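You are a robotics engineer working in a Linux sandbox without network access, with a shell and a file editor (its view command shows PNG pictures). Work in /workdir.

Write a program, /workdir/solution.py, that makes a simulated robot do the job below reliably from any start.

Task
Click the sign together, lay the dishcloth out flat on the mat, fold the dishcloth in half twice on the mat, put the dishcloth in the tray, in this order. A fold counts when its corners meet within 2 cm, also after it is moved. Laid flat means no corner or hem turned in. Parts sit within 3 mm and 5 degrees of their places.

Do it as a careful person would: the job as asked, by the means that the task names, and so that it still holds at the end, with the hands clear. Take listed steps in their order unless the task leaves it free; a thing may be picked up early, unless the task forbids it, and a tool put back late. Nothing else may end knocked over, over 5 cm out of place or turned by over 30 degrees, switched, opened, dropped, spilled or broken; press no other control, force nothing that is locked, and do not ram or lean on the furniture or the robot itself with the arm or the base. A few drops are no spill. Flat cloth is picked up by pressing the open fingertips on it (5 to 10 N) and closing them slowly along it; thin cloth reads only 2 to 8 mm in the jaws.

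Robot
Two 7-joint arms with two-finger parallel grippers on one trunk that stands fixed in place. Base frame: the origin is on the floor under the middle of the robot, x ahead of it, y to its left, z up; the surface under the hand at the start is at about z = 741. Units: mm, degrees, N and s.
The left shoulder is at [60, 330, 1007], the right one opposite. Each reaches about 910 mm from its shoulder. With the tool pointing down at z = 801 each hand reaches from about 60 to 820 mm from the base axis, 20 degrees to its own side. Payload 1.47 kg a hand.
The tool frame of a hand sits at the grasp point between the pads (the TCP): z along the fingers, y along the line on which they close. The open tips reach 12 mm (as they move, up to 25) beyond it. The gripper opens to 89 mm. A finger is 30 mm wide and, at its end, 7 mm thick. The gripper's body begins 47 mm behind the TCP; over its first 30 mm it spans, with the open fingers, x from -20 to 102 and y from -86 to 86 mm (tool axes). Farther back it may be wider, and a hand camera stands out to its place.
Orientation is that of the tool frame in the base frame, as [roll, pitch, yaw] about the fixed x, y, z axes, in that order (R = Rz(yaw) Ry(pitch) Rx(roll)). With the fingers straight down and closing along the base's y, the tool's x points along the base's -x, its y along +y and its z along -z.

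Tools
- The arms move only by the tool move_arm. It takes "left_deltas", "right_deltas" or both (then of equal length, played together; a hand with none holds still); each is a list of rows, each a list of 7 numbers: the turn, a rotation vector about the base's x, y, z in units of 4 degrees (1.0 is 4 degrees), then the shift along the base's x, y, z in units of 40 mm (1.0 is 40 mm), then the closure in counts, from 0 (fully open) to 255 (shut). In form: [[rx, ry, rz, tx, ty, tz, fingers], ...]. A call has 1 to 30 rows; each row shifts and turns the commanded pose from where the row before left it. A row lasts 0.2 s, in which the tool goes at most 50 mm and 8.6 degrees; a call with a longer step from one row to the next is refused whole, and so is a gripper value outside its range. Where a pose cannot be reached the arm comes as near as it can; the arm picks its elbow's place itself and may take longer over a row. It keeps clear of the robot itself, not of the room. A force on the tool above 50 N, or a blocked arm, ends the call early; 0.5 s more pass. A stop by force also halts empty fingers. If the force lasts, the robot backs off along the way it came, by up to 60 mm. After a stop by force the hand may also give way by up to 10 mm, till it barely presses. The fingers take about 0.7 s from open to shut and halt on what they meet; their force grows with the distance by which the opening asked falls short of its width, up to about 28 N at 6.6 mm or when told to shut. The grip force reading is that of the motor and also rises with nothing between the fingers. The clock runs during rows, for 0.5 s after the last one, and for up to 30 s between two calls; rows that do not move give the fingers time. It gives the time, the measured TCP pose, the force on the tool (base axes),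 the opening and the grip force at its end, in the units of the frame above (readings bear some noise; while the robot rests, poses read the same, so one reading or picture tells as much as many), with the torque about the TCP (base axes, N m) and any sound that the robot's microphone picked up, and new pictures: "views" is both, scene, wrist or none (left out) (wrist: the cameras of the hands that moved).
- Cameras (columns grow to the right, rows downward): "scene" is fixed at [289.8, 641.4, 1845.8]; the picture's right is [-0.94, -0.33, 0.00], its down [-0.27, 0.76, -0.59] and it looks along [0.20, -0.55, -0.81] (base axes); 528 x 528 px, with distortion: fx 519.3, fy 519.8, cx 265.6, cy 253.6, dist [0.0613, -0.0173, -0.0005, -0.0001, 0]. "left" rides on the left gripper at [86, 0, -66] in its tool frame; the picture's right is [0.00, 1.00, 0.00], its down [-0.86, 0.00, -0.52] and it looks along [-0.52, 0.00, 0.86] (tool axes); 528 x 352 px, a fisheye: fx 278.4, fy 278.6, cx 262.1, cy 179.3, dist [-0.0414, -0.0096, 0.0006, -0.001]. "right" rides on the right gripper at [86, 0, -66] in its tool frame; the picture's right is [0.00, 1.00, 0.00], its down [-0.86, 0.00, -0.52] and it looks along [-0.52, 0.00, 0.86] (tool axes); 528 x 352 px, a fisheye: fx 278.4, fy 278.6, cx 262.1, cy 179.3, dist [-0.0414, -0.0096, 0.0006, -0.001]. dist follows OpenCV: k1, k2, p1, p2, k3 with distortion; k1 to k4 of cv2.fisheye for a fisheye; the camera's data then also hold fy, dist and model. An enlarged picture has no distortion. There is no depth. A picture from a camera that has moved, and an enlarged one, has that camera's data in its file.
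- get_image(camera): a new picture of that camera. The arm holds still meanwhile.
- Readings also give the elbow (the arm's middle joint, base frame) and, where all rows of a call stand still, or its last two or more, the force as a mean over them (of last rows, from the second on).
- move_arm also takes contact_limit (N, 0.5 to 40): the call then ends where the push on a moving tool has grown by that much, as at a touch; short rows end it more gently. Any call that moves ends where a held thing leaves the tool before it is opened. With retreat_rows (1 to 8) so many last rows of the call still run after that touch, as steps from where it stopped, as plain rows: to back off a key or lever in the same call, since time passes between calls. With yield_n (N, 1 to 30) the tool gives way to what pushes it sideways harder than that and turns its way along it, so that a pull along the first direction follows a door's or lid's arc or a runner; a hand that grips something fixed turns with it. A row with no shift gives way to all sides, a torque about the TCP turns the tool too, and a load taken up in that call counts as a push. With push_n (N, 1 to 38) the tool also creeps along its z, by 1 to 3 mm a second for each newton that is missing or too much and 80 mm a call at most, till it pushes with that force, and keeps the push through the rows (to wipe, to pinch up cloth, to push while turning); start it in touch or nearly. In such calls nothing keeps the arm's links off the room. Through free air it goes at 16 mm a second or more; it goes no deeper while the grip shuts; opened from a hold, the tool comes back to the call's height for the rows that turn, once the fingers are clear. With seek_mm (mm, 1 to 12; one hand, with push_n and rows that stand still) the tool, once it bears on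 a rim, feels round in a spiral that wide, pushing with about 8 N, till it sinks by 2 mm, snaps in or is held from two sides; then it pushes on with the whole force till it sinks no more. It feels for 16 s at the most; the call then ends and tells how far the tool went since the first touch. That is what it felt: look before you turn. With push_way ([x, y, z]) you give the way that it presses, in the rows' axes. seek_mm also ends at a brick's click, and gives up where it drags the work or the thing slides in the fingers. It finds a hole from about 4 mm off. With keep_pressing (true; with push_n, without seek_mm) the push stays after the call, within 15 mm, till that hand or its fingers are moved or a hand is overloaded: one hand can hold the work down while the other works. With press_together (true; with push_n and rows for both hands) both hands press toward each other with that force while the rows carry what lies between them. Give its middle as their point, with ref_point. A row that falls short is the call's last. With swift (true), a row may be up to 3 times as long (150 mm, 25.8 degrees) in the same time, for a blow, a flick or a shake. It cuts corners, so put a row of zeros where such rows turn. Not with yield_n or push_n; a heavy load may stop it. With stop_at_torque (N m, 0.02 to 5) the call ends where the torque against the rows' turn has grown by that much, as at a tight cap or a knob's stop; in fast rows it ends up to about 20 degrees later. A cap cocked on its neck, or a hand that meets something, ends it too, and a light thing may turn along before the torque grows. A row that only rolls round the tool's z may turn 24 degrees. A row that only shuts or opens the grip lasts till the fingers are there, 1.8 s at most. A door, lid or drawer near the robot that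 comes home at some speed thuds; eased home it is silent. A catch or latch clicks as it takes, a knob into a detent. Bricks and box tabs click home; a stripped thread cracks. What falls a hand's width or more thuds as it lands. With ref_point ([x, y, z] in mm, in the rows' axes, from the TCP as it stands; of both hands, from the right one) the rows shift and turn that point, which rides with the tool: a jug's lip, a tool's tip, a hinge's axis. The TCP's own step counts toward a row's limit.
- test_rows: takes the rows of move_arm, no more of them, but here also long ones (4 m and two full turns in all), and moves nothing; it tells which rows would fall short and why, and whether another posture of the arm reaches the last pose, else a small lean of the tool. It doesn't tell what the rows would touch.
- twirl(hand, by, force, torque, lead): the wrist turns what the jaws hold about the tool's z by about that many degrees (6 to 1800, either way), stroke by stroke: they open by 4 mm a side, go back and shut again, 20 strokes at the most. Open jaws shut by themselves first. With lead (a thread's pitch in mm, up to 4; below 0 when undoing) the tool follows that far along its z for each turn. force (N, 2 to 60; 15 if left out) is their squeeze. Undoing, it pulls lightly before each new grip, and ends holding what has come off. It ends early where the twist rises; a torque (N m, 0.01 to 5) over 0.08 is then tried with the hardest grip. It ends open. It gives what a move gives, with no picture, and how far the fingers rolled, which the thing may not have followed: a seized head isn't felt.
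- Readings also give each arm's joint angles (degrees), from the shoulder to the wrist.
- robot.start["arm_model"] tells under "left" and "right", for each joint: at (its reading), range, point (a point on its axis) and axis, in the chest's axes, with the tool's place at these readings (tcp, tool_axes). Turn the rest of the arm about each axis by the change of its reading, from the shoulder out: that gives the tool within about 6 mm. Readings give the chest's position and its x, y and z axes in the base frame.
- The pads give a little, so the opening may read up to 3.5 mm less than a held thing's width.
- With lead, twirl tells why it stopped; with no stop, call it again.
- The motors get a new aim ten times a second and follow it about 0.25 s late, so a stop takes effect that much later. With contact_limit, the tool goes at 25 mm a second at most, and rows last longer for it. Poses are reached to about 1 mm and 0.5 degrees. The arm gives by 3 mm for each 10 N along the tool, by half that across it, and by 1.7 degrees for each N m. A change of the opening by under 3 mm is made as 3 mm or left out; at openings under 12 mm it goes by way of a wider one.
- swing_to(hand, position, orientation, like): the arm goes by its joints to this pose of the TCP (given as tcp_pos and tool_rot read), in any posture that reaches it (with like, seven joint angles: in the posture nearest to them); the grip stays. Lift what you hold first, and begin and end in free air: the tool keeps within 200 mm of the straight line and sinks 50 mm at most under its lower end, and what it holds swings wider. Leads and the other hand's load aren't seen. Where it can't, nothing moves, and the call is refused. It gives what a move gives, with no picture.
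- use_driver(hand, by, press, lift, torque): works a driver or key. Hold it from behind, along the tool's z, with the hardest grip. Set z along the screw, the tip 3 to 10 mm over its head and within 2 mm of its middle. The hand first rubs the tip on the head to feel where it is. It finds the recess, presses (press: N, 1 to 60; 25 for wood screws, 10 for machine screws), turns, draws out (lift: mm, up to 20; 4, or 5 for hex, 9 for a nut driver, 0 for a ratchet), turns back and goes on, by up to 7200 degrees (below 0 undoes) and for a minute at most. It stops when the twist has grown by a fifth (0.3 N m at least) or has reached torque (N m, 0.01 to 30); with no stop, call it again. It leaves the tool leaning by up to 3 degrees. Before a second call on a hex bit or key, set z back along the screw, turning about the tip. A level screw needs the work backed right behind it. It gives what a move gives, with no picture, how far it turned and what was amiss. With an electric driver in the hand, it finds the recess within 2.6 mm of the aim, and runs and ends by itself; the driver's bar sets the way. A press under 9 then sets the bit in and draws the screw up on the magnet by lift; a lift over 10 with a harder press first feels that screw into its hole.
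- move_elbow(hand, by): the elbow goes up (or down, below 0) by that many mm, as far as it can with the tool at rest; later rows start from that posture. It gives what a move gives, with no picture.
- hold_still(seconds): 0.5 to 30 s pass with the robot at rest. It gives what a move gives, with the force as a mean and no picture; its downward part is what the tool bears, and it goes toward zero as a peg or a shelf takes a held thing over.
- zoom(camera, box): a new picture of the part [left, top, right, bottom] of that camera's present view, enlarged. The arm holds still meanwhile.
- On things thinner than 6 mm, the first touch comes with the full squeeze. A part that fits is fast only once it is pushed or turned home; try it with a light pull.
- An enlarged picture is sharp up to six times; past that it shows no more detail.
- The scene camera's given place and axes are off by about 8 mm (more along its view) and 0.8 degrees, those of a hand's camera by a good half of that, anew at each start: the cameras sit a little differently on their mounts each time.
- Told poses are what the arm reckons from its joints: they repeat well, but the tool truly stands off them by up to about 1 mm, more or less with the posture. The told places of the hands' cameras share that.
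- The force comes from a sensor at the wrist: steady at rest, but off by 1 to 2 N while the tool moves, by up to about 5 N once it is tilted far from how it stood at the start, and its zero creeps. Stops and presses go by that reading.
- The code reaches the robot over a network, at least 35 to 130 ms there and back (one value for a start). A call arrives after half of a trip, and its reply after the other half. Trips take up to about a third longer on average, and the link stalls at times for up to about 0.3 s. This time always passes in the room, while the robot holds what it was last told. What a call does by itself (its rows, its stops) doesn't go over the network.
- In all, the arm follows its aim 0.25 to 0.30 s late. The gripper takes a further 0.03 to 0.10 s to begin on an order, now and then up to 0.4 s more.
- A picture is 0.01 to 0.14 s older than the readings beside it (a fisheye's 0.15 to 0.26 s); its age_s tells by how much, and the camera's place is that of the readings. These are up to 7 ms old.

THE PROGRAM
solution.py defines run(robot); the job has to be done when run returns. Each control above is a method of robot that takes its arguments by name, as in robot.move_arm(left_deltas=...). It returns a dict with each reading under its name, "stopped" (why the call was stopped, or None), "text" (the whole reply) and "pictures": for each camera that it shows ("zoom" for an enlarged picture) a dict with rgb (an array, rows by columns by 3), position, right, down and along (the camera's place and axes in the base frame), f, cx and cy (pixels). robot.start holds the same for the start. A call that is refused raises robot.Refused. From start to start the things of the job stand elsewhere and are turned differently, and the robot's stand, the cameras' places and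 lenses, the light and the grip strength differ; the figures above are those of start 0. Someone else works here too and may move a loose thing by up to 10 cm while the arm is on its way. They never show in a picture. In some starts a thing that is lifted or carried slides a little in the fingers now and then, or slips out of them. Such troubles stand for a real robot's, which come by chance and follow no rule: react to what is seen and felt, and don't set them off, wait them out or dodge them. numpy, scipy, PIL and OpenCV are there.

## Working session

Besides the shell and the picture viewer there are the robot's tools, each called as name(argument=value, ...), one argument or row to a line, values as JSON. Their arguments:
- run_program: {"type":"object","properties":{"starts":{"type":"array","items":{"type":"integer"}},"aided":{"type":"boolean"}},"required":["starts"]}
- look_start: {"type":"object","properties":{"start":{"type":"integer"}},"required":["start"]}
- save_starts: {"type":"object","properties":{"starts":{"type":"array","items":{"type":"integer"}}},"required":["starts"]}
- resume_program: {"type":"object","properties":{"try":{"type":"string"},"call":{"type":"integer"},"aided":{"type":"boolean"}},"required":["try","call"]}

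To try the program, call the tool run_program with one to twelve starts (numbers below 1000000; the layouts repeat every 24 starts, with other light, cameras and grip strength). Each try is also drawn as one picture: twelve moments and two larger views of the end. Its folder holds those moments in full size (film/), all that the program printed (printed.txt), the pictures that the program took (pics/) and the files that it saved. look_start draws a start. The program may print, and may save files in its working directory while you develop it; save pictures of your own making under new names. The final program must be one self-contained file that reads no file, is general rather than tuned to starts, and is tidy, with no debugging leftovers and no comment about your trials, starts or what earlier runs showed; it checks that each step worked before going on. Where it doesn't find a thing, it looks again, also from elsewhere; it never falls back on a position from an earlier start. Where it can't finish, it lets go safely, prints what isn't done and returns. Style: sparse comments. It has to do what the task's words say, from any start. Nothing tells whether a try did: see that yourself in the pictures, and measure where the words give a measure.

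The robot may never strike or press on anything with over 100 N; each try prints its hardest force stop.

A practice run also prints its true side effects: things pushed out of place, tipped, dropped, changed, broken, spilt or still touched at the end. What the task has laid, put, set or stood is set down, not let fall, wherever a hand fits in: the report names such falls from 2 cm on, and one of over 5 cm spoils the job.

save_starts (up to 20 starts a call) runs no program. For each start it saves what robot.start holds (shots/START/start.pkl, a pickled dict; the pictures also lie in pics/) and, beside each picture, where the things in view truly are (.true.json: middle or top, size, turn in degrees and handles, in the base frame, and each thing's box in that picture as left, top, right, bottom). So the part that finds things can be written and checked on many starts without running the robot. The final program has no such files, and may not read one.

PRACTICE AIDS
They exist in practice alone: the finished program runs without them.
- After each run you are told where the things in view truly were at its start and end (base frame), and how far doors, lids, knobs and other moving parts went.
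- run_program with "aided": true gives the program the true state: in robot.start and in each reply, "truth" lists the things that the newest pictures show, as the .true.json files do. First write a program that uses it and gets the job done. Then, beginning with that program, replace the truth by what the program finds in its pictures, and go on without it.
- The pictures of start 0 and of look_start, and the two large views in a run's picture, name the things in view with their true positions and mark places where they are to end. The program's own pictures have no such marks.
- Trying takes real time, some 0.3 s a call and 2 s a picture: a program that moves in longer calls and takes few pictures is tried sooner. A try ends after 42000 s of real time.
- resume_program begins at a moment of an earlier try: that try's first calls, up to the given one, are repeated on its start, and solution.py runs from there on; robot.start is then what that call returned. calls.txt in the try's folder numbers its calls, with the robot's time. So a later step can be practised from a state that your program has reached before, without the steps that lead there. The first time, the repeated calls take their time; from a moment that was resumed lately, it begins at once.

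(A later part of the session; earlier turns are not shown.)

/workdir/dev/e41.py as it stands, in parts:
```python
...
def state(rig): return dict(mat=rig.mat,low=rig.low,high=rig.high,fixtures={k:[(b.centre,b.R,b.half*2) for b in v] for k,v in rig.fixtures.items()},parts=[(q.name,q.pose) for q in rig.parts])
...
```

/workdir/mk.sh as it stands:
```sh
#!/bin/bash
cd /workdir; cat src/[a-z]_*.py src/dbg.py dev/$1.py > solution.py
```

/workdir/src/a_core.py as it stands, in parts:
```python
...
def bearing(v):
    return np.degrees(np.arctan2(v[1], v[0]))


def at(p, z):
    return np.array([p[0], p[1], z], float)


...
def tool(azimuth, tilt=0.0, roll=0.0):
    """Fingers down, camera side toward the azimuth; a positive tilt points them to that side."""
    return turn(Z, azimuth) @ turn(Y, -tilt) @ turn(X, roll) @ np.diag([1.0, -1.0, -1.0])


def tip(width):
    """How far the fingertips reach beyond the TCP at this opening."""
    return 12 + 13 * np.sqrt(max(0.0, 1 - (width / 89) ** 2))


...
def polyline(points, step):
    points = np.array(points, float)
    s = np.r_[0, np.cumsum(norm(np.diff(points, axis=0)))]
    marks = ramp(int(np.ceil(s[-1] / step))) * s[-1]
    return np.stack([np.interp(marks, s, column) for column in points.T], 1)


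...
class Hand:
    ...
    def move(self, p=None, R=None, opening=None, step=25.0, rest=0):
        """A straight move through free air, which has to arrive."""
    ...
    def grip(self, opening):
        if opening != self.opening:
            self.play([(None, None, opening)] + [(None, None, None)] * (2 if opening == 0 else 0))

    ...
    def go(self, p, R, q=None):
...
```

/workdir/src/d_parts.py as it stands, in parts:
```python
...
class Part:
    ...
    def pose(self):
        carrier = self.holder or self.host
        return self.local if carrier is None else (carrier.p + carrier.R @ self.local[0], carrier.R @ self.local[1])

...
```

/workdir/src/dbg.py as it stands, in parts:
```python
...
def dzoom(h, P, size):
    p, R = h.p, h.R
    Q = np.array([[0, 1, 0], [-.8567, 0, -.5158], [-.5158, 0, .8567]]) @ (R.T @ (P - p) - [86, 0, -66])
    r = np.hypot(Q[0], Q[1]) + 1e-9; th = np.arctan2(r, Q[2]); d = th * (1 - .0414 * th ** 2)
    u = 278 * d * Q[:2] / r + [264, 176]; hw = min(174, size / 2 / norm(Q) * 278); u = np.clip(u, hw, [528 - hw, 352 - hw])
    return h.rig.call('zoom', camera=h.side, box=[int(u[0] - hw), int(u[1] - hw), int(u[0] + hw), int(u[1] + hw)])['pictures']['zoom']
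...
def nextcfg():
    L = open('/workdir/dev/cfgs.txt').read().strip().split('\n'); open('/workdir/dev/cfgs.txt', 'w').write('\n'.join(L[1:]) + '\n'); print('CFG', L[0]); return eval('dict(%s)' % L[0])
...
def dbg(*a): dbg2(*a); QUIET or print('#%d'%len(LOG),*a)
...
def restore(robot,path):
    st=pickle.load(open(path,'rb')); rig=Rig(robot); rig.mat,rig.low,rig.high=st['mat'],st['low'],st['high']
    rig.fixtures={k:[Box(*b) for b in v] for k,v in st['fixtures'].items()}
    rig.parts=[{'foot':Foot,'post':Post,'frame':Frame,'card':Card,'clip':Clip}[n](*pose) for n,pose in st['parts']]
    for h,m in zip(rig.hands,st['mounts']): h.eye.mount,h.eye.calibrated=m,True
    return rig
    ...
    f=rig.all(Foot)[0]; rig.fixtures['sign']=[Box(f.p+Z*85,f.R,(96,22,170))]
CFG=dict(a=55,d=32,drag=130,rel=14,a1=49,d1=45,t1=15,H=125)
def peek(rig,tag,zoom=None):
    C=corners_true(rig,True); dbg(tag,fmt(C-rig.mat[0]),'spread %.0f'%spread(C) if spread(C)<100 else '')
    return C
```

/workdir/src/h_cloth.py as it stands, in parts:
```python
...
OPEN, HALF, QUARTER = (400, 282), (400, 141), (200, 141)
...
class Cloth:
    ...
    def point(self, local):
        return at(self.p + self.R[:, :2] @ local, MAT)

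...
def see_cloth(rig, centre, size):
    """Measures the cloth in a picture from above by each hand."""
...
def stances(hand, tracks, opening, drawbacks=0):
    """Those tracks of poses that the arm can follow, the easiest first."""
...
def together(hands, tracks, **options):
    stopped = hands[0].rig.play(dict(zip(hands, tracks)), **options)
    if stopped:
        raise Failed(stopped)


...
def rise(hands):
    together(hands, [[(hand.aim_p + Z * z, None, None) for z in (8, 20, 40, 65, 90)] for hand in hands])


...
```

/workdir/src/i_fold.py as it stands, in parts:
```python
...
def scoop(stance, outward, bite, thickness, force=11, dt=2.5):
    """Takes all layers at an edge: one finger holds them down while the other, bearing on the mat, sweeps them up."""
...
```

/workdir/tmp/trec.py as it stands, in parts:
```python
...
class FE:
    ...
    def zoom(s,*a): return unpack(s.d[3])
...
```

View /workdir/tmp/a.png

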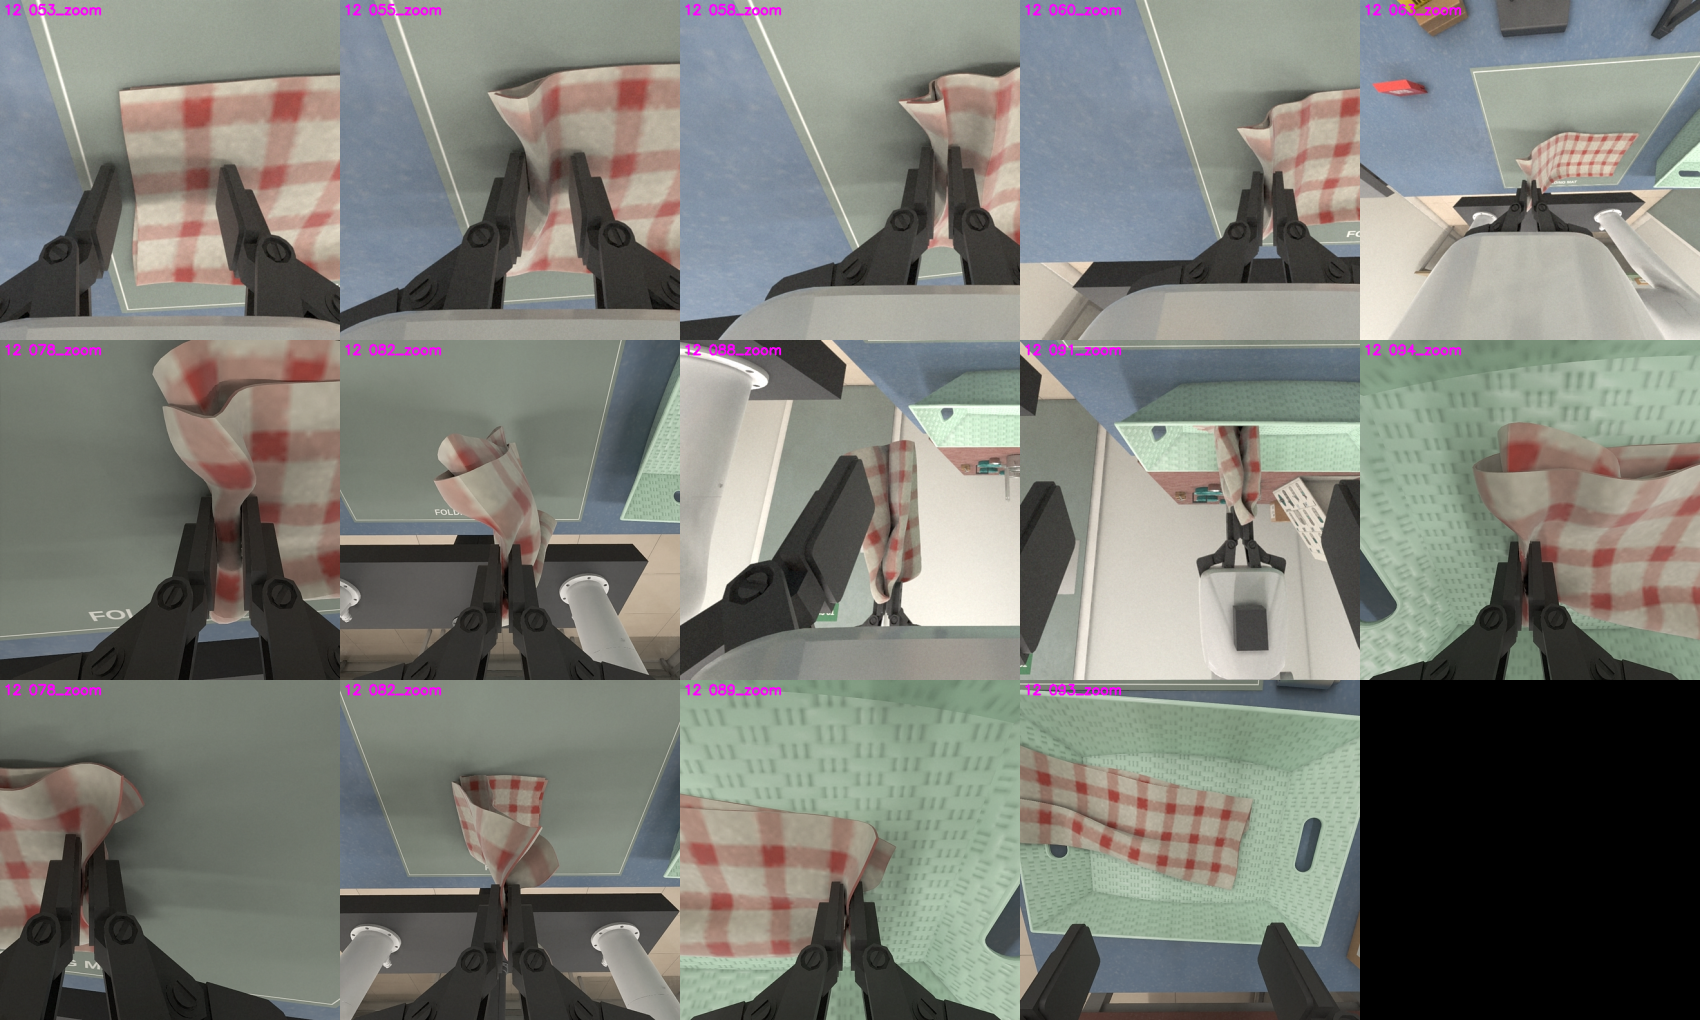

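```bash
cd /workdir && cat >> src/i_fold.py <<'E'


def put_away(rig, quarter):
    """Scoops up the cloth by its last crease and lays it into the tray, drawing its free end over the rim."""
    c = CFG
    hand, tray, outward = rig.right, rig.fixtures["tray"][0], quarter.R[:, 0]
    side = quarter.edge(1, -1, 60) + c['ta']
    edge = quarter.point((quarter.edge(0, 1, side, 25), side))
    p, floor, ahead = edge - outward * (c['td'] / 2 - 4) + Z * (tip(c['td'] + 8) + 2), at(tray.centre, 744), tray.R[:, 0]
    hang = 215 - c['td']
    path = polyline([(-235, hang + 75), (-235, hang + 35), (-150, hang + 30), (-90, hang - 25), (c['end'], c['trel'])], 14)
    tracks = [[(p, tool(bearing(outward) + spin))] * 15 + [(floor + ahead * d + Z * (z + 25), tool(bearing(ahead) + spin)) for d, z in path]
              for spin in (90, -90)]
    stance = stances(hand, tracks, c['td'] + 8)[0]
    scoop(stance, outward, c['td'], c['th'], c['tF'], c['tdt'])
    start = hand.aim_p
    dbg('up', float(hand.width))
    together([hand], [[(start + Z * z - outward * d, None, None) for d, z in polyline([(0, 0), (40, hang + 10)], 16)]])
    dbg('hang', float(hand.width)); peek(rig, 'hang')
    hand.move(*stance.track[15], step=22, rest=4)
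    peek(rig, 'over')
    together([hand], [[(p, R, None) for p, R in stance.track[16:]]])
    peek(rig, 'laid'); dzoom(hand, hand.p - Z * 20, 250)
    start = hand.aim_p
    together([hand], [[(start + ahead * w / 4, None, w) for w in c['td'] * np.array([0.4, 0.6, 0.8, 1, 1.2, 1.4, 1.4]).clip(0, 80 / c['td'])]])
    rise([hand])
E
sed -i 's/^CFG=dict(/CFG=dict(ta=60,td=50,th=4.5,tF=11,tdt=0,end=60,trel=12,/' src/dbg.py
cat > dev/e45.py <<'E'
def uncover(rig): pass
def run(robot):
    CFG.update(nextcfg()); rig=restore(robot,'/workdir/runs/%s/state.pkl'%CFG['run'])
    q=see_cloth(rig,rig.mat[0]-X*65,QUARTER); peek(rig,'start')
    put_away(rig,q)
    h=rig.right; t=rig.fixtures['tray'][0]; R=tool(0,31); h.grip(89); h.go(h.eye.pose(t.centre,R,300,10),R); h.eye.zoom(at(t.centre,745),330)
    peek(rig,'done')
E
./mk.sh e45; cat > dev/cfgs.txt <<'E'
run='066_start28',td=50
run='066_start28',td=64,ta=50
run='066_start28',td=40,ta=45
E
tail -4 runs/066_start28/calls.txt
```

```text
195 362.9 s hold_still
196 363.0 s get_image
197 363.9 s get_image
198 366.5 s swing_to
```

resume_program(
  try="066_start28",
  call=197,
  aided=true,
)

```text
start 28: the program crashed; ended at 385 s after 13 calls; force stops 0; side effects: none; picture: runs/067_start28/film.png
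truly, at the start (base frame, mm): card frame middle [619.0, -209.0, 769.0], turned 18.0 degrees; offer card middle [644.0, 78.0, 778.0], turned -92.0 degrees; header clip middle [706.0, 148.0, 755.0], turned 96.0 degrees; sign post middle [659.0, -328.0, 749.0], turned 115.0 degrees; sign post middle [742.0, -320.0, 749.0], turned -153.0 degrees; dishcloth middle [402.0, 270.0, 739.0], its own corners [[249.0, 472.0, 741.0], [223.0, 204.0, 671.0], [547.0, 77.0, 742.0], [631.0, 345.0, 741.0]], 100% lying open; mat top [440.0, -150.0, 741.0], turned -90.0 degrees; show tray top [490.0, -585.0, 744.0], turned -92.0 degrees; card block middle [642.0, 78.0, 750.0], turned -92.0 degrees; sign foot middle [665.0, -50.0, 752.0], turned -90.0 degrees
truly, at the end (base frame, mm): card frame middle [620.0, -209.0, 769.0], turned 18.0 degrees; offer card middle [644.0, 78.0, 778.0], turned -92.0 degrees; header clip middle [706.0, 148.0, 755.0], turned 96.0 degrees; sign post middle [659.0, -328.0, 749.0], turned 115.0 degrees; sign post middle [742.0, -320.0, 749.0], turned -153.0 degrees; dishcloth middle [397.0, -114.0, 747.0], its own corners [[462.0, -206.0, 743.0], [464.0, -200.0, 744.0], [466.0, -214.0, 747.0], [468.0, -205.0, 753.0]], 28% lying open; mat top [440.0, -150.0, 741.0], turned -90.0 degrees; show tray top [490.0, -585.0, 744.0], turned -92.0 degrees
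CFG run='066_start28',td=50
#13 start [[22,-58,2],[24,-52,3],[26,-66,6],[28,-57,12]] spread 14
Traceback (most recent call last):
  File "solution.py", line 1870, in run
    put_away(rig,q)
    ~~~~~~~~^^^^^^^
  File "solution.py", line 1756, in put_away
    stance = stances(hand, tracks, c['td'] + 8)[0]
             ~~~~~~~~~~~~~~~~~~~~~~~~~~~~~~~~~~^^^
IndexError: list index out of range
```

resume_program(
  try="066_start28",
  call=197,
  aided=true,
)

```text
start 28: the program crashed; ended at 385 s after 13 calls; force stops 0; side effects: none; picture: runs/068_start28/film.png
truly, at the start (base frame, mm): card frame middle [619.0, -209.0, 769.0], turned 18.0 degrees; offer card middle [644.0, 78.0, 778.0], turned -92.0 degrees; header clip middle [706.0, 148.0, 755.0], turned 96.0 degrees; sign post middle [659.0, -328.0, 749.0], turned 115.0 degrees; sign post middle [742.0, -320.0, 749.0], turned -153.0 degrees; dishcloth middle [402.0, 270.0, 739.0], its own corners [[249.0, 472.0, 741.0], [223.0, 204.0, 671.0], [547.0, 77.0, 742.0], [631.0, 345.0, 741.0]], 100% lying open; mat top [440.0, -150.0, 741.0], turned -90.0 degrees; show tray top [490.0, -585.0, 744.0], turned -92.0 degrees; card block middle [642.0, 78.0, 750.0], turned -92.0 degrees; sign foot middle [665.0, -50.0, 752.0], turned -90.0 degrees
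truly, at the end (base frame, mm): card frame middle [620.0, -209.0, 769.0], turned 18.0 degrees; offer card middle [644.0, 78.0, 778.0], turned -92.0 degrees; header clip middle [706.0, 148.0, 755.0], turned 96.0 degrees; sign post middle [659.0, -328.0, 749.0], turned 115.0 degrees; sign post middle [742.0, -320.0, 749.0], turned -153.0 degrees; dishcloth middle [397.0, -114.0, 747.0], its own corners [[462.0, -206.0, 743.0], [464.0, -200.0, 744.0], [466.0, -214.0, 747.0], [468.0, -205.0, 753.0]], 28% lying open; mat top [440.0, -150.0, 741.0], turned -90.0 degrees; show tray top [490.0, -585.0, 744.0], turned -92.0 degrees
CFG run='066_start28',td=64,ta=50
#13 start [[22,-58,2],[24,-52,3],[26,-66,6],[28,-57,12]] spread 14
Traceback (most recent call last):
  File "solution.py", line 1870, in run
    put_away(rig,q)
    ~~~~~~~~^^^^^^^
  File "solution.py", line 1756, in put_away
    stance = stances(hand, tracks, c['td'] + 8)[0]
             ~~~~~~~~~~~~~~~~~~~~~~~~~~~~~~~~~~^^^
IndexError: list index out of range
```

resume_program(
  try="066_start28",
  call=197,
  aided=true,
)

```text
start 28: the program crashed; ended at 386 s after 13 calls; force stops 0; side effects: none; picture: runs/069_start28/film.png
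truly, at the start (base frame, mm): card frame middle [619.0, -209.0, 769.0], turned 18.0 degrees; offer card middle [644.0, 78.0, 778.0], turned -92.0 degrees; header clip middle [706.0, 148.0, 755.0], turned 96.0 degrees; sign post middle [659.0, -328.0, 749.0], turned 115.0 degrees; sign post middle [742.0, -320.0, 749.0], turned -153.0 degrees; dishcloth middle [402.0, 270.0, 739.0], its own corners [[249.0, 472.0, 741.0], [223.0, 204.0, 671.0], [547.0, 77.0, 742.0], [631.0, 345.0, 741.0]], 100% lying open; mat top [440.0, -150.0, 741.0], turned -90.0 degrees; show tray top [490.0, -585.0, 744.0], turned -92.0 degrees; card block middle [642.0, 78.0, 750.0], turned -92.0 degrees; sign foot middle [665.0, -50.0, 752.0], turned -90.0 degrees
truly, at the end (base frame, mm): card frame middle [620.0, -209.0, 769.0], turned 18.0 degrees; offer card middle [644.0, 78.0, 778.0], turned -92.0 degrees; header clip middle [706.0, 148.0, 755.0], turned 96.0 degrees; sign post middle [659.0, -328.0, 749.0], turned 115.0 degrees; sign post middle [742.0, -320.0, 749.0], turned -153.0 degrees; dishcloth middle [397.0, -114.0, 747.0], its own corners [[462.0, -206.0, 743.0], [464.0, -200.0, 744.0], [466.0, -214.0, 747.0], [468.0, -205.0, 753.0]], 28% lying open; mat top [440.0, -150.0, 741.0], turned -90.0 degrees; show tray top [490.0, -585.0, 744.0], turned -92.0 degrees
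CFG run='066_start28',td=40,ta=45
#13 start [[22,-58,2],[24,-52,3],[26,-66,6],[28,-57,12]] spread 14
Traceback (most recent call last):
  File "solution.py", line 1870, in run
    put_away(rig,q)
    ~~~~~~~~^^^^^^^
  File "solution.py", line 1756, in put_away
    stance = stances(hand, tracks, c['td'] + 8)[0]
             ~~~~~~~~~~~~~~~~~~~~~~~~~~~~~~~~~~^^^
IndexError: list index out of range
```

```bash
cd /workdir && ls && wc -l src/*.py && cat mk.sh && cat src/a_core.py
```

```text
dev
lastz.sh
lastz2.sh
mk.sh
ms.sh
pics
pk.sh
runs
shots
solution.py
src
start0
tmp
  395 src/a_core.py
   81 src/b_view.py
  124 src/c_fit.py
  221 src/d_parts.py
   97 src/dbg.py
  290 src/e_chart.py
   71 src/f_plan.py
  292 src/g_sign.py
  188 src/h_cloth.py
  106 src/i_fold.py
 1865 total
#!/bin/bash
cd /workdir; cat src/[a-z]_*.py src/dbg.py dev/$1.py > solution.py
"""Click the price sign together, then lay out, fold twice and put away the dishcloth."""
import collections
import functools
import itertools

import cv2
import numpy as np
from scipy.optimize import least_squares
from scipy.spatial.transform import Rotation

X, Y, Z = np.eye(3)
TABLE = 740.0
MAT = 741.0


class Failed(Exception):
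    """A step did not work."""


class Hopeless(Exception):
    """Trying again will not help."""


# ---------------------------------------------------------------- geometry

def unit(v):
    v = np.asarray(v, float)
    return v / np.linalg.norm(v, axis=-1, keepdims=True)


def norm(v):
    return np.linalg.norm(v, axis=-1)


def sin(deg):
    return np.sin(np.radians(deg))


def cos(deg):
    return np.cos(np.radians(deg))


def wrap(deg, period=360):
    return (deg + period / 2) % period - period / 2


def heading(deg):
    return np.array([cos(deg), sin(deg), 0.0])


def bearing(v):
    return np.degrees(np.arctan2(v[1], v[0]))


def at(p, z):
    return np.array([p[0], p[1], z], float)


def turn(axis, deg):
    return Rotation.from_rotvec(unit(axis) * np.radians(deg)).as_matrix()


def turn_between(R0, R1):
    return Rotation.from_matrix(R1 @ R0.T).as_rotvec(degrees=True)


def tool(azimuth, tilt=0.0, roll=0.0):
    """Fingers down, camera side toward the azimuth; a positive tilt points them to that side."""
    return turn(Z, azimuth) @ turn(Y, -tilt) @ turn(X, roll) @ np.diag([1.0, -1.0, -1.0])


def tip(width):
    """How far the fingertips reach beyond the TCP at this opening."""
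    return 12 + 13 * np.sqrt(max(0.0, 1 - (width / 89) ** 2))


def ramp(n):
    return np.arange(1, n + 1) / n


def polyline(points, step):
    points = np.array(points, float)
    s = np.r_[0, np.cumsum(norm(np.diff(points, axis=0)))]
    marks = ramp(int(np.ceil(s[-1] / step))) * s[-1]
    return np.stack([np.interp(marks, s, column) for column in points.T], 1)


class Box:
    def __init__(self, centre, R, size):
        self.centre, self.R, self.half = np.array(centre, float), R, np.array(size, float) / 2

    def lattice(self):
        return block(*np.outer(self.half, np.linspace(-1, 1, 7))) @ self.R.T + self.centre

    def distance(self, points):
        d = np.abs((points - self.centre) @ self.R) - self.half
        return norm(np.maximum(d, 0)) + np.minimum(d.max(-1), 0)

    def hides(self, origin, points, margin):
        start, ways = (origin - self.centre) @ self.R, (points - origin) @ self.R + 1e-9
        a, b = (-self.half - margin - start) / ways, (self.half + margin - start) / ways
        enter, leave = np.minimum(a, b).max(-1), np.maximum(a, b).min(-1)
        return (enter < leave) & (enter < 1) & (enter > 0)


def boxed(pieces, p, R):
    return [Box(p + R @ (piece.min(0) + piece.max(0)) / 2, R, np.ptp(piece, axis=0)) for piece in pieces]


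def balls_in(low, high, radius):
    """Spheres (x, y, z, r) that line the inside of a box."""
    low, high = np.array(low) + radius, np.array(high) - radius
    axes = [np.linspace(a, b, 1 + int(np.ceil(abs(b - a) / (1.6 * radius) - 1e-6))) for a, b in zip(low, high)]
    return np.array([(*p, radius) for p in itertools.product(*axes)])


@functools.lru_cache(None)
def hand_shape(width):
    w, t = width / 2, tip(width)
    linkage = [(x, w + y, t - z, 10) for x in (-4, 4) for y, z in ((10, 46), (22, 55), (34, 64), (42 - w / 5, 68 + w / 4))]
    finger = np.vstack([balls_in((-15, w, t - 14), (15, w + 7, t), 3.5),
                        balls_in((-15, w, t - 44), (15, w + 14, t - 13), 7), linkage])
    body = np.vstack([balls_in((-24, -51, -75), (24, 51, -46), 12),
                      balls_in((-36, -52, -175), (36, 52, -70), 26),
                      balls_in((-54, -18, -122), (-30, 18, -80), 12),
                      balls_in((76, -20, -102), (110, 20, -60), 14),
                      [(45, 0, -115, 12), (65, 0, -103, 12), (0, 0, -200, 44), (0, 0, -245, 48)]])
    return np.vstack([finger, finger * [1, -1, 1, 1], body])


# ---------------------------------------------------------------- kinematics

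class Chain:
    """Batched kinematics of one arm, from the model that the robot tells."""

    def __init__(self, start, side):
        model = start["arm_model"][side]
        origin, axes = np.array(start["chest position"]), np.array(start["chest axes"])
        self.zero, self.limits = np.array(model["at"]), np.array(model["range"])
        self.points = np.array(model["point"]) @ axes + origin
        self.axes = unit(np.array(model["axis"]) @ axes)
        self.tcp = np.array(model["tcp"]) @ axes + origin
        self.frame = Rotation.from_matrix((np.array(model["tool_axes"]) @ axes).T).as_matrix()
        self.skew = np.array([np.cross(np.eye(3), a) for a in self.axes])
        self.shoulder = self.points[0]

    def forward(self, q):
        d = np.radians(q - self.zero)[..., None, None]
        turns = np.eye(3) + np.sin(d) * self.skew + (1 - np.cos(d)) * (self.skew @ self.skew)
        R, t = np.tile(np.eye(3), (len(q), 1, 1)), np.zeros((len(q), 3))
        points, axes = np.empty((2, len(q), 7, 3))
        for i in range(7):
            points[:, i], axes[:, i] = R @ self.points[i] + t, R @ self.axes[i]
            R = R @ turns[:, i]
            t = points[:, i] - R @ self.points[i]
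        return R @ self.tcp + t, R @ self.frame, points, axes

    def linearise(self, q, p, R):
        p0, R0, points, axes = self.forward(q)
        error = np.c_[p - p0, 200 * Rotation.from_matrix(R @ R0.swapaxes(1, 2)).as_rotvec()]
        return error, np.concatenate([np.cross(axes, p0[:, None] - points), 200 * axes], 2)

    def solve(self, p, R, q, relax=30):
        """Joint angles and a strain figure (above 10: out of reach) for each pose, starting from q."""
        weight = np.array([0, 0, 60, 0, 20, 0, 3.0])
        for i in range(relax + 12):
            error, Jt = self.linearise(q, p, R)
            error *= np.minimum(1, 120 / (norm(error) + 1e-9))[:, None]
            pull = weight * (i < relax)
            step = np.linalg.solve(Jt @ Jt.swapaxes(1, 2) + np.diag(pull + 40),
                                   Jt @ error[..., None] - (pull * np.radians(q))[..., None])[..., 0]
            q = np.clip(q + np.clip(np.degrees(step), -20, 20), self.limits[:, 0] + 3, self.limits[:, 1] - 3)
        error, Jt = self.linearise(q, p, R)
        margin = np.minimum(q - self.limits[:, 0], self.limits[:, 1] - q)
        agility = np.linalg.svd(Jt, compute_uv=False)[:, -1]
        strain = ((q[:, 2] / 50) ** 2 + (q[:, 4] / 70) ** 2 + (q[:, 6] / 170) ** 2
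                  + (np.maximum(0, 25 - margin) ** 2).sum(1) / 80
                  + (np.maximum(0, 50 - q[:, 3]) / 9) ** 2 + (np.maximum(0, 50 - agility) / 18) ** 2)
        return q, strain + np.where(norm(error) > 1, 100 + norm(error), 0)

    def postures(self, p, R):
        """The most relaxed posture, elbow up, for each pose."""
        p, R = np.reshape(p, (-1, 3)), np.reshape(R, (-1, 3, 3))
        out = p - 240 * R[:, :, 2] - self.shoulder
        base = np.degrees(np.arctan2(out[:, 1], out[:, 0])) * self.axes[0, 2].round()
        seeds = np.array([(0, 10, 0, 105, q5, q6, q7) for q5, q6 in ((0, 60), (0, -40), (50, 40), (-50, 40))
                          for q7 in (-110, 0, 110)], float)
        q = np.tile(seeds, (len(p), 1))
        q[:, 0] = np.repeat(base, len(seeds))
        q, strain = self.solve(np.repeat(p, len(seeds), 0), np.repeat(R, len(seeds), 0), q)
        best = strain.reshape(len(p), -1).argmin(1) + np.arange(len(p)) * len(seeds)
        return q[best], strain[best]

    def links(self, q):
        """Spheres along the upper arm and the cranked forearm."""
        points, axes = self.forward(q)[2:]
        shoulder, elbow, wrist = points[:, 1], points[:, 3], points[:, 4]
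        crank = wrist - axes[:, 4] * ((wrist - elbow) * axes[:, 4]).sum(1, keepdims=True) * 0.7
        balls = [np.c_[a + (b - a) * t, np.full(len(q), radius)] for a, b, radius, count
                 in ((shoulder, elbow, 66.0, 4), (elbow, crank, 58.0, 2), (crank, wrist, 52.0, 4)) for t in ramp(count)]
        return np.stack(balls, 1)


# ---------------------------------------------------------------- motion

class Rig:
    """The robot with its latest readings and what is known to stand around it."""

    def __init__(self, robot):
        self.robot, self.reading, self.settled = robot, robot.start, False
        self.fixtures, self.parts = {"unseen": [Box((950, 0, TABLE + 130), np.eye(3), (460, 1400, 260))]}, []
        self.mat, self.low, self.high, self.doubted, self.dropped = None, None, None, [], False
        self.left, self.right = self.hands = Hand(self, "left"), Hand(self, "right")

    def call(self, control, **arguments):
        try:
            reply = getattr(self.robot, control)(**arguments)
        except self.robot.Refused as why:
            raise Failed(f"{control} was refused: {why}") from None
        if "left_tcp_pos" in reply:
            self.reading, self.settled = reply, control == "hold_still"
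        return reply

    def all(self, kind):
        return [part for part in self.parts if type(part) is kind]

    def settle(self):
        """Pictures lag behind the readings, so they only count once the arms have come to rest."""
        if not self.settled:
            self.call("hold_still", seconds=0.8)

    def play(self, tracks, **options):
        """Runs (position, orientation, opening) rows for each hand; None keeps a value. Returns why it stopped."""
        for first in range(0, len(next(iter(tracks.values()))), 30):
            before = {hand: (hand.aim_p, hand.aim_R) for hand in tracks}
            rows = {hand.side + "_deltas": [hand.row(*pose) for pose in track[first:first + 30]]
                    for hand, track in tracks.items()}
            try:
                stopped = self.call("move_arm", views="none", **rows, **options)["stopped"]
            except Failed:
                for hand, aim in before.items():
                    hand.aim_p, hand.aim_R = aim
                raise
            for hand in tracks:
                if stopped or "push_n" in options:
                    hand.aim_p = hand.p
                if stopped and norm(turn_between(hand.R, hand.aim_R)) > 1.5:
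                    hand.aim_R = hand.R
            if stopped:
                return stopped
        return None

    def clearance(self, balls, ignore=(), floor=True):
        """Least gap between each set of spheres and the room."""
        gap = balls[..., 2] - TABLE if floor else np.full(balls.shape[:-1], 999.0)
        loose = [part.boxes() for part in self.parts if part not in ignore and not part.holder]
        for box in itertools.chain(*self.fixtures.values(), *loose):
            gap = np.minimum(gap, box.distance(balls[..., :3]))
        return (gap - balls[..., 3]).min(-1)


class Hand:
    def __init__(self, rig, side):
        self.rig, self.side = rig, side
        self.sign = 1 if side == "left" else -1
        self.chain = Chain(rig.robot.start, side)
        self.aim_p, self.aim_R = self.p, self.R
        self.opening = 0.0 if self.read("finger_force") > 10 else float(self.width)
        self.held, self.squeezed = None, 0.0
        self.eye = Eye(self)

    def read(self, name):
        return np.array(self.rig.reading[f"{self.side}_{name}"], float)

    p = property(lambda self: self.read("tcp_pos"))
    R = property(lambda self: Rotation.from_euler("xyz", self.read("tool_rot"), degrees=True).as_matrix())
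    q = property(lambda self: self.read("joint angles"))
    width = property(lambda self: self.read("gripper_width"))
    force = property(lambda self: self.read("ft_force"))
    torque = property(lambda self: self.read("wrist_torque"))
    other = property(lambda self: self.rig.right if self.sign > 0 else self.rig.left)

    def outward(self, p):
        return bearing(p - self.chain.shoulder)

    def row(self, p, R, opening):
        p = self.aim_p if p is None else np.array(p, float)
        R = self.aim_R if R is None else R
        self.opening = self.opening if opening is None else float(opening)
        row = [*turn_between(self.aim_R, R) / 4, *(p - self.aim_p) / 40, np.clip(255 * (1 - self.opening / 89), 0, 255)]
        self.aim_p, self.aim_R = p, R
        return [float(v) for v in row]

    def play(self, track, **options):
        return self.rig.play({self: track}, **options)

    def line(self, p=None, R=None, opening=None, step=25.0, rows=None):
        p = self.aim_p if p is None else np.array(p, float)
        spin = np.zeros(3) if R is None else turn_between(self.aim_R, R)
        rows = rows or int(max(1, np.ceil(norm(p - self.aim_p) / step), np.ceil(norm(spin) / 6)))
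        return [(self.aim_p + (p - self.aim_p) * t,
                 Rotation.from_rotvec(spin * t, degrees=True).as_matrix() @ self.aim_R, opening) for t in ramp(rows)]

    def move(self, p=None, R=None, opening=None, step=25.0, rest=0):
        """A straight move through free air, which has to arrive."""
        p, R = self.aim_p if p is None else p, self.aim_R if R is None else R
        for _ in range(2):
            stopped = self.play(self.line(p, R, opening, step) + [(None, None, None)] * rest)
            if stopped:
                break
            if norm(self.p - p) < 3 and norm(turn_between(self.R, R)) < 2:
                return
            self.aim_p, self.aim_R = self.p, self.R
        raise Failed(f"the {self.side} hand did not arrive: {stopped or 'out of reach'}")

    def grip(self, opening):
        if opening != self.opening:
            self.play([(None, None, opening)] + [(None, None, None)] * (2 if opening == 0 else 0))

    def shape(self, p, R, opening):
        balls = np.vstack([hand_shape(round(float(opening))), *([self.held.balls()] if self.held else [])])
        centres = np.einsum("nij,kj->nki", np.reshape(R, (-1, 3, 3)), balls[:, :3]) + np.reshape(p, (-1, 1, 3))
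        return np.concatenate([centres, np.broadcast_to(balls[:, 3:], (*centres.shape[:2], 1))], 2)

    def body(self, q, opening):
        p, R = self.chain.forward(q)[:2]
        return np.concatenate([self.shape(p, R, opening), self.chain.links(q)], 1)

    def room(self, q, opening, ignore=(), alone=False):
        """Least gap to the room and, unless that is going to make way, to the other arm in each posture."""
        mine = self.body(q, opening)
        if alone:
            return self.rig.clearance(mine, ignore)
        theirs = self.other.body(self.other.q[None], self.other.width)[0]
        large, theirs = mine[:, mine[0, :, 3] > 10], theirs[theirs[:, 3] > 10]
        apart = norm(large[:, :, None, :3] - theirs[:, :3]) - large[:, :, None, 3] - theirs[:, 3]
        return np.minimum(self.rig.clearance(mine, ignore), apart.min((1, 2)) - 30)

    def route(self, goal):
        """Postures from here to the goal that keep clear, raising the arm where needed."""
        start, best = self.q, None
        ends = self.room(np.array([start, goal]), self.width).min()
        for lift, fold in ((0, 0), (12, 0), (20, 15), (32, 20), (45, 35)):
            up = np.array([0, -lift, 0, fold, 0, 0, 0.0])
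            via = [start, goal] if lift == 0 else [start, *np.clip([start + up, goal + up], *(self.chain.limits + [6, -6]).T), goal]
            gap = self.room(polyline(via, 4), self.width).min()
            if best is None or gap > best[0]:
                best = gap, via
            if gap > min(30, ends - 2):
                break
        if best[0] < min(6, ends - 2):
            raise Failed(f"no clear way for the {self.side} arm")
        return best[1]

    def swing(self, q):
        """Goes to a posture along the joints' straight line, in parts that the robot takes as given."""
        start = self.q
        p = self.chain.forward(start + (q - start) * np.linspace(0, 1, 13)[:, None])[0]
        bulge = norm(p - np.linspace(p[0], p[-1], 13)).max()
        if bulge > 120 or p[:, 2].min() < min(p[0, 2], p[-1, 2]) - 30:
            self.swing((start + q) / 2)
            return self.swing(q)
        p, R = (v[0] for v in self.chain.forward(q[None])[:2])
        try:
            stopped = self.rig.call("swing_to", hand=self.side, position=p.tolist(), like=q.tolist(),
                                    orientation=Rotation.from_matrix(R).as_euler("xyz", degrees=True).tolist())["stopped"]
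        except Failed:
            if np.abs(q - start).max() < 25:
                raise
            self.swing((start + q) / 2)
            return self.swing(q)
        self.aim_p, self.aim_R = (self.p, self.R) if stopped else (p, R)
        if stopped:
            raise Failed(f"the {self.side} arm was stopped: {stopped}")

    def go(self, p, R, q=None):
        if q is None:
            (q,), (strain,) = self.chain.postures(p, R)
            if strain > 100:
                raise Failed(f"the {self.side} arm cannot reach {np.round(p)}")
        if np.abs(q - self.q).max() < 12 and self.room(polyline([self.q, q + 1e-3], 3), self.width).min() > 10:
            return self.move(p, R)
        for posture in self.route(q)[1:]:
            self.swing(posture)

    def home_in(self, p, R):
        """Corrects for the play in the joints."""
        self.move(p, R, step=10, rest=2)
        if norm(self.p - p) > 0.4:
            self.move(self.aim_p + p - self.p, rest=2)

    def park(self):
        p = np.array([330, self.sign * 600, 1010.0])
        if norm(self.p - p) > 20:
            self.go(p, tool(self.outward(p)))
```

```bash
cd /workdir && cat src/h_cloth.py
```

```text
# ---------------------------------------------------------------- seeing the cloth

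OPEN, HALF, QUARTER = (400, 282), (400, 141), (200, 141)
CORNERS = np.array([(-1, -1), (1, -1), (1, 1), (-1, 1)])


class Cloth:
    """The cloth's outline as a rectangle of the given size; x runs along it, to the left or away from the robot."""

    def __init__(self, rig, views, size):
        chart = Chart(views, rig.low - 12, rig.high)
        mask_known(rig, chart)
        fabric, ground = chart.layer("cloth", MAT + 1), chart.layer("mat", MAT + 1) + chart.layer("table", MAT + 1)
        mask = largest(grown(grown(grown(fabric > 0.5, 3), -8), 5))
        self.size, self.area = np.array(size, float), mask.sum() * CELL ** 2
        self.match, self.p, self.yaw = chart.slab(np.float32(mask) - ground, size, range(-44, 136, 4))
        fall = np.dstack(np.gradient(cv2.GaussianBlur(np.float32(mask), (0, 0), 1.5)))
        rim = mask & ~grown(mask, -CELL) & grown(ground > 0.5, 8)
        self.rim = (chart.grid[rim] - unit(fall[rim] + 1e-9) * CELL / 2 - self.p[:2]) @ self.R[:2, :2]
        self.corners = np.array([self.point(self.corner(signs)) for signs in CORNERS])

    R = property(lambda self: turn(Z, self.yaw))

    @property
    def warp(self):
        """How far the worst corner lies from that of a true rectangle."""
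        ideal, seen = (CORNERS * self.size / 2) @ (1, 1j), (self.corners - self.corners.mean(0)) @ (1, 1j, 0)
        return np.abs(seen - ideal * np.exp(1j * np.angle(np.vdot(ideal, seen)))).max()

    def point(self, local):
        return at(self.p + self.R[:, :2] @ local, MAT)

    def edge(self, axis, sign, place, reach=40):
        """Where the outline crosses this axis on this side, at a place along the other axis."""
        across, along = self.rim[:, axis], self.rim[:, 1 - axis]
        near = ((np.abs(across - sign * self.size[axis] / 2) < 25) & (np.abs(along - place) < reach)
                & (np.abs(along) < self.size[1 - axis] / 2 - 14))
        if near.sum() < 8:
            return sign * self.size[axis] / 2
        return least_squares(lambda v: v[0] + v[1] * (along[near] - place) - across[near],
                             (np.median(across[near]), 0), loss="soft_l1").x[0]

    def corner(self, signs):
        return np.array([self.edge(axis, signs[axis], signs[1 - axis] * self.size[1 - axis] / 2, 90) for axis in (0, 1)])


def see_cloth(rig, centre, size):
    """Measures the cloth in a picture from above by each hand."""
    views = []
    for hand in rig.hands:
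        place = centre + Y * hand.sign * size[0] / 5
        spots = hand.eye.vantages(place, (0, hand.outward(place)), (31, 40, 50), (400,), 12, alone=True)
        if spots:
            hand.other.park()
            hand.grip(89)
            hand.go(*min(spots, key=lambda spot: spot[3] + 10 * spot[1][2, 2] + 4 * abs(spot[1][1, 0]))[:3])
            views.append(hand.eye.wide())
    return Cloth(rig, views, size)


# ---------------------------------------------------------------- laying the cloth out

Stance = collections.namedtuple("Stance", "cost hand track posture bodies")


def stances(hand, tracks, opening, drawbacks=0):
    """Those tracks of poses that the arm can follow, the easiest first."""
    marks = np.linspace(0, len(tracks[0]) - 1, 7).astype(int)
    p, R = (np.array([[track[i][k] for track in tracks] for i in marks]) for k in (0, 1))
    first, worst = hand.chain.postures(p[0] + Z * 60, R[0])
    q, bodies = first, []
    for pose in zip(p, R):
        q, strain = hand.chain.solve(*pose, q, relax=6)
        worst = np.maximum(worst, strain)
        bodies.append(hand.body(q, opening))
    bodies = np.stack(bodies, 1)
    gap = hand.rig.clearance(bodies, floor=False).min(1)
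    cost = worst + np.maximum(0, 25 - gap) / 3 + drawbacks
    return [Stance(cost[i], hand, tracks[i], first[i], bodies[i]) for i in cost.argsort() if worst[i] < 15 and gap[i] > 4]


def best_pair(lefts, rights):
    """The easiest two stances in which the arms keep apart."""
    for pair in sorted(itertools.product(lefts, rights), key=lambda pair: pair[0].cost + pair[1].cost)[:150]:
        a, b = (stance.bodies[:, stance.bodies[0, :, 3] > 10] for stance in pair)
        if (norm(a[:, :, None, :3] - b[:, None, :, :3]) - a[:, :, None, 3] - b[:, None, :, 3]).min() > 45:
            return pair
    return ()


def together(hands, tracks, **options):
    stopped = hands[0].rig.play(dict(zip(hands, tracks)), **options)
    if stopped:
        raise Failed(stopped)


def approach(chosen, opening):
    """Brings the hands to just above the beginnings of their tracks."""
    if not chosen:
        raise Failed("the hands cannot reach the cloth")
    hands = [stance.hand for stance in chosen]
    order = sorted(chosen, key=lambda stance: stance.hand.sign * stance.track[0][0][1])
    order[0].hand.other.park()
    for stance in order:
        stance.hand.grip(opening)
        stance.hand.go(stance.track[0][0] + Z * 60, stance.track[0][1], stance.posture)
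    together(hands, [[(stance.track[0][0] + Z * z, None, None) for z in (40, 22, 10, 5, 5)] for stance in chosen])
    return hands


def rise(hands):
    together(hands, [[(hand.aim_p + Z * z, None, None) for z in (8, 20, 40, 65, 90)] for hand in hands])


def pressings(hand, way, places):
    """Stances for pressing on one of these places of the cloth (along, across, drawback) as it goes its way."""
    tracks, drawbacks = [], []
    for (along, across, drawback), spin, tilt in itertools.product(places, range(0, 360, 45), (0, 22)):
        tips = [at(pose, MAT) + turn(Z, pose[2]) @ (along, across, 0) for pose in way]
        tools = [tool(pose[2] + spin, tilt) for pose in way]
        if min(p[0] for p in tips) > hand.rig.low[0] + 36:
            tracks.append([(p - R[:, 2] * tip(45) + Z * 15 * sin(tilt), R) for p, R in zip(tips, tools)])
            drawbacks.append(drawback + tilt / 3)
    return stances(hand, tracks, 45, np.array(drawbacks)) if tracks else []


def slide(chosen):
    """Draws the cloth along under the fingertips."""
    hands = approach(chosen, 45)
    press = dict(push_n=6, push_way=[0, 0, -1])
    together(hands, [[(None, None, None)] * 5 for _ in hands], **press)
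    together(hands, [[(at(p, stance.hand.aim_p[2]), R, None) for p, R in stance.track] for stance in chosen], **press)
    rise(hands)


def way_round(cloth, centre, yaw):
    """Poses (x, y, yaw) that swing the cloth round its far corner, which first draws back from what stands behind."""
    corner = np.array([200, -141, 0])
    start, end = cloth.p + cloth.R @ corner, centre + turn(Z, yaw) @ corner
    way = []
    for t in np.linspace(0, 1, 2 + int((7 * abs(yaw - cloth.yaw) + norm(end - start)) / 18)):
        shares = (min(1, 2.5 * t), t * t, 0) if start[0] > end[0] else (min(1, 2.5 * t), t, 0)
        now = cloth.yaw + (yaw - cloth.yaw) * t
        way.append(at(start + (end - start) * shares - turn(Z, now) @ corner, now))
    return way


def swing_round(rig, cloth, centre, yaw):
    way = way_round(cloth, centre, yaw)
    pair = best_pair(pressings(rig.left, way, [(160, -105, 0), (125, -105, 3)]),
                     pressings(rig.right, way, [(along, -105, along / 15 + 11) for along in range(-155, -30, 20)]))
    dbg('slide', [(float(s.cost.round(1)), fmt((s.track[0][0] - cloth.p) @ cloth.R)) for s in pair])
    slide(pair)


def square_up(rig, cloth, centre, yaw):
    """Draws the two corners of one long edge to their places, which pulls the rest straight."""
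    R = turn(Z, yaw)
    misses = CORNERS * OPEN / 2 - ((cloth.corners - centre) @ R)[:, :2]
    pair = max(((1, 0), (2, 3)), key=lambda pair: sum(norm(misses[i]) + misses[i, 1] * CORNERS[i, 1] for i in pair))
    choices = []
    for hand, i in zip(rig.hands, pair):
        begin = cloth.corners[i] - R[:, :2] @ (CORNERS[i] * 36)
        end = begin + R[:, :2] @ (misses[i] + CORNERS[i] * (2, 0))
        choices.append(pressings(hand, np.linspace(at(begin, yaw), at(end, yaw), 8), [(0, 0, 0)]))
    dbg('square', pair, fmt(misses))
    slide(best_pair(*choices))


def lay_out(rig):
    centre, yaw = rig.mat
    place = centre + Y * 350
    hem = centre + np.linspace((-141, -200, 10), (141, -200, 10), 9)
    goal = centre + Y * np.clip(35 - rig.fixtures["tray"][0].distance(hem).min(), 0, 14)
    for _ in range(6):
        cloth = see_cloth(rig, place, OPEN)
        report(rig, cloth, 'open')
        on_mat = (np.abs((cloth.corners - centre) @ turn(Z, yaw))[:, :2] < (160, 226)).all()
        if on_mat and cloth.warp < 7:
            return cloth
        if norm(cloth.p - goal) > 45 or abs(cloth.yaw - yaw - 90) > 12:
            swing_round(rig, cloth, goal, yaw + 90)
        else:
            square_up(rig, cloth, goal, yaw + 90)
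        place = centre
    raise Hopeless("the cloth could not be laid out on the mat")
```

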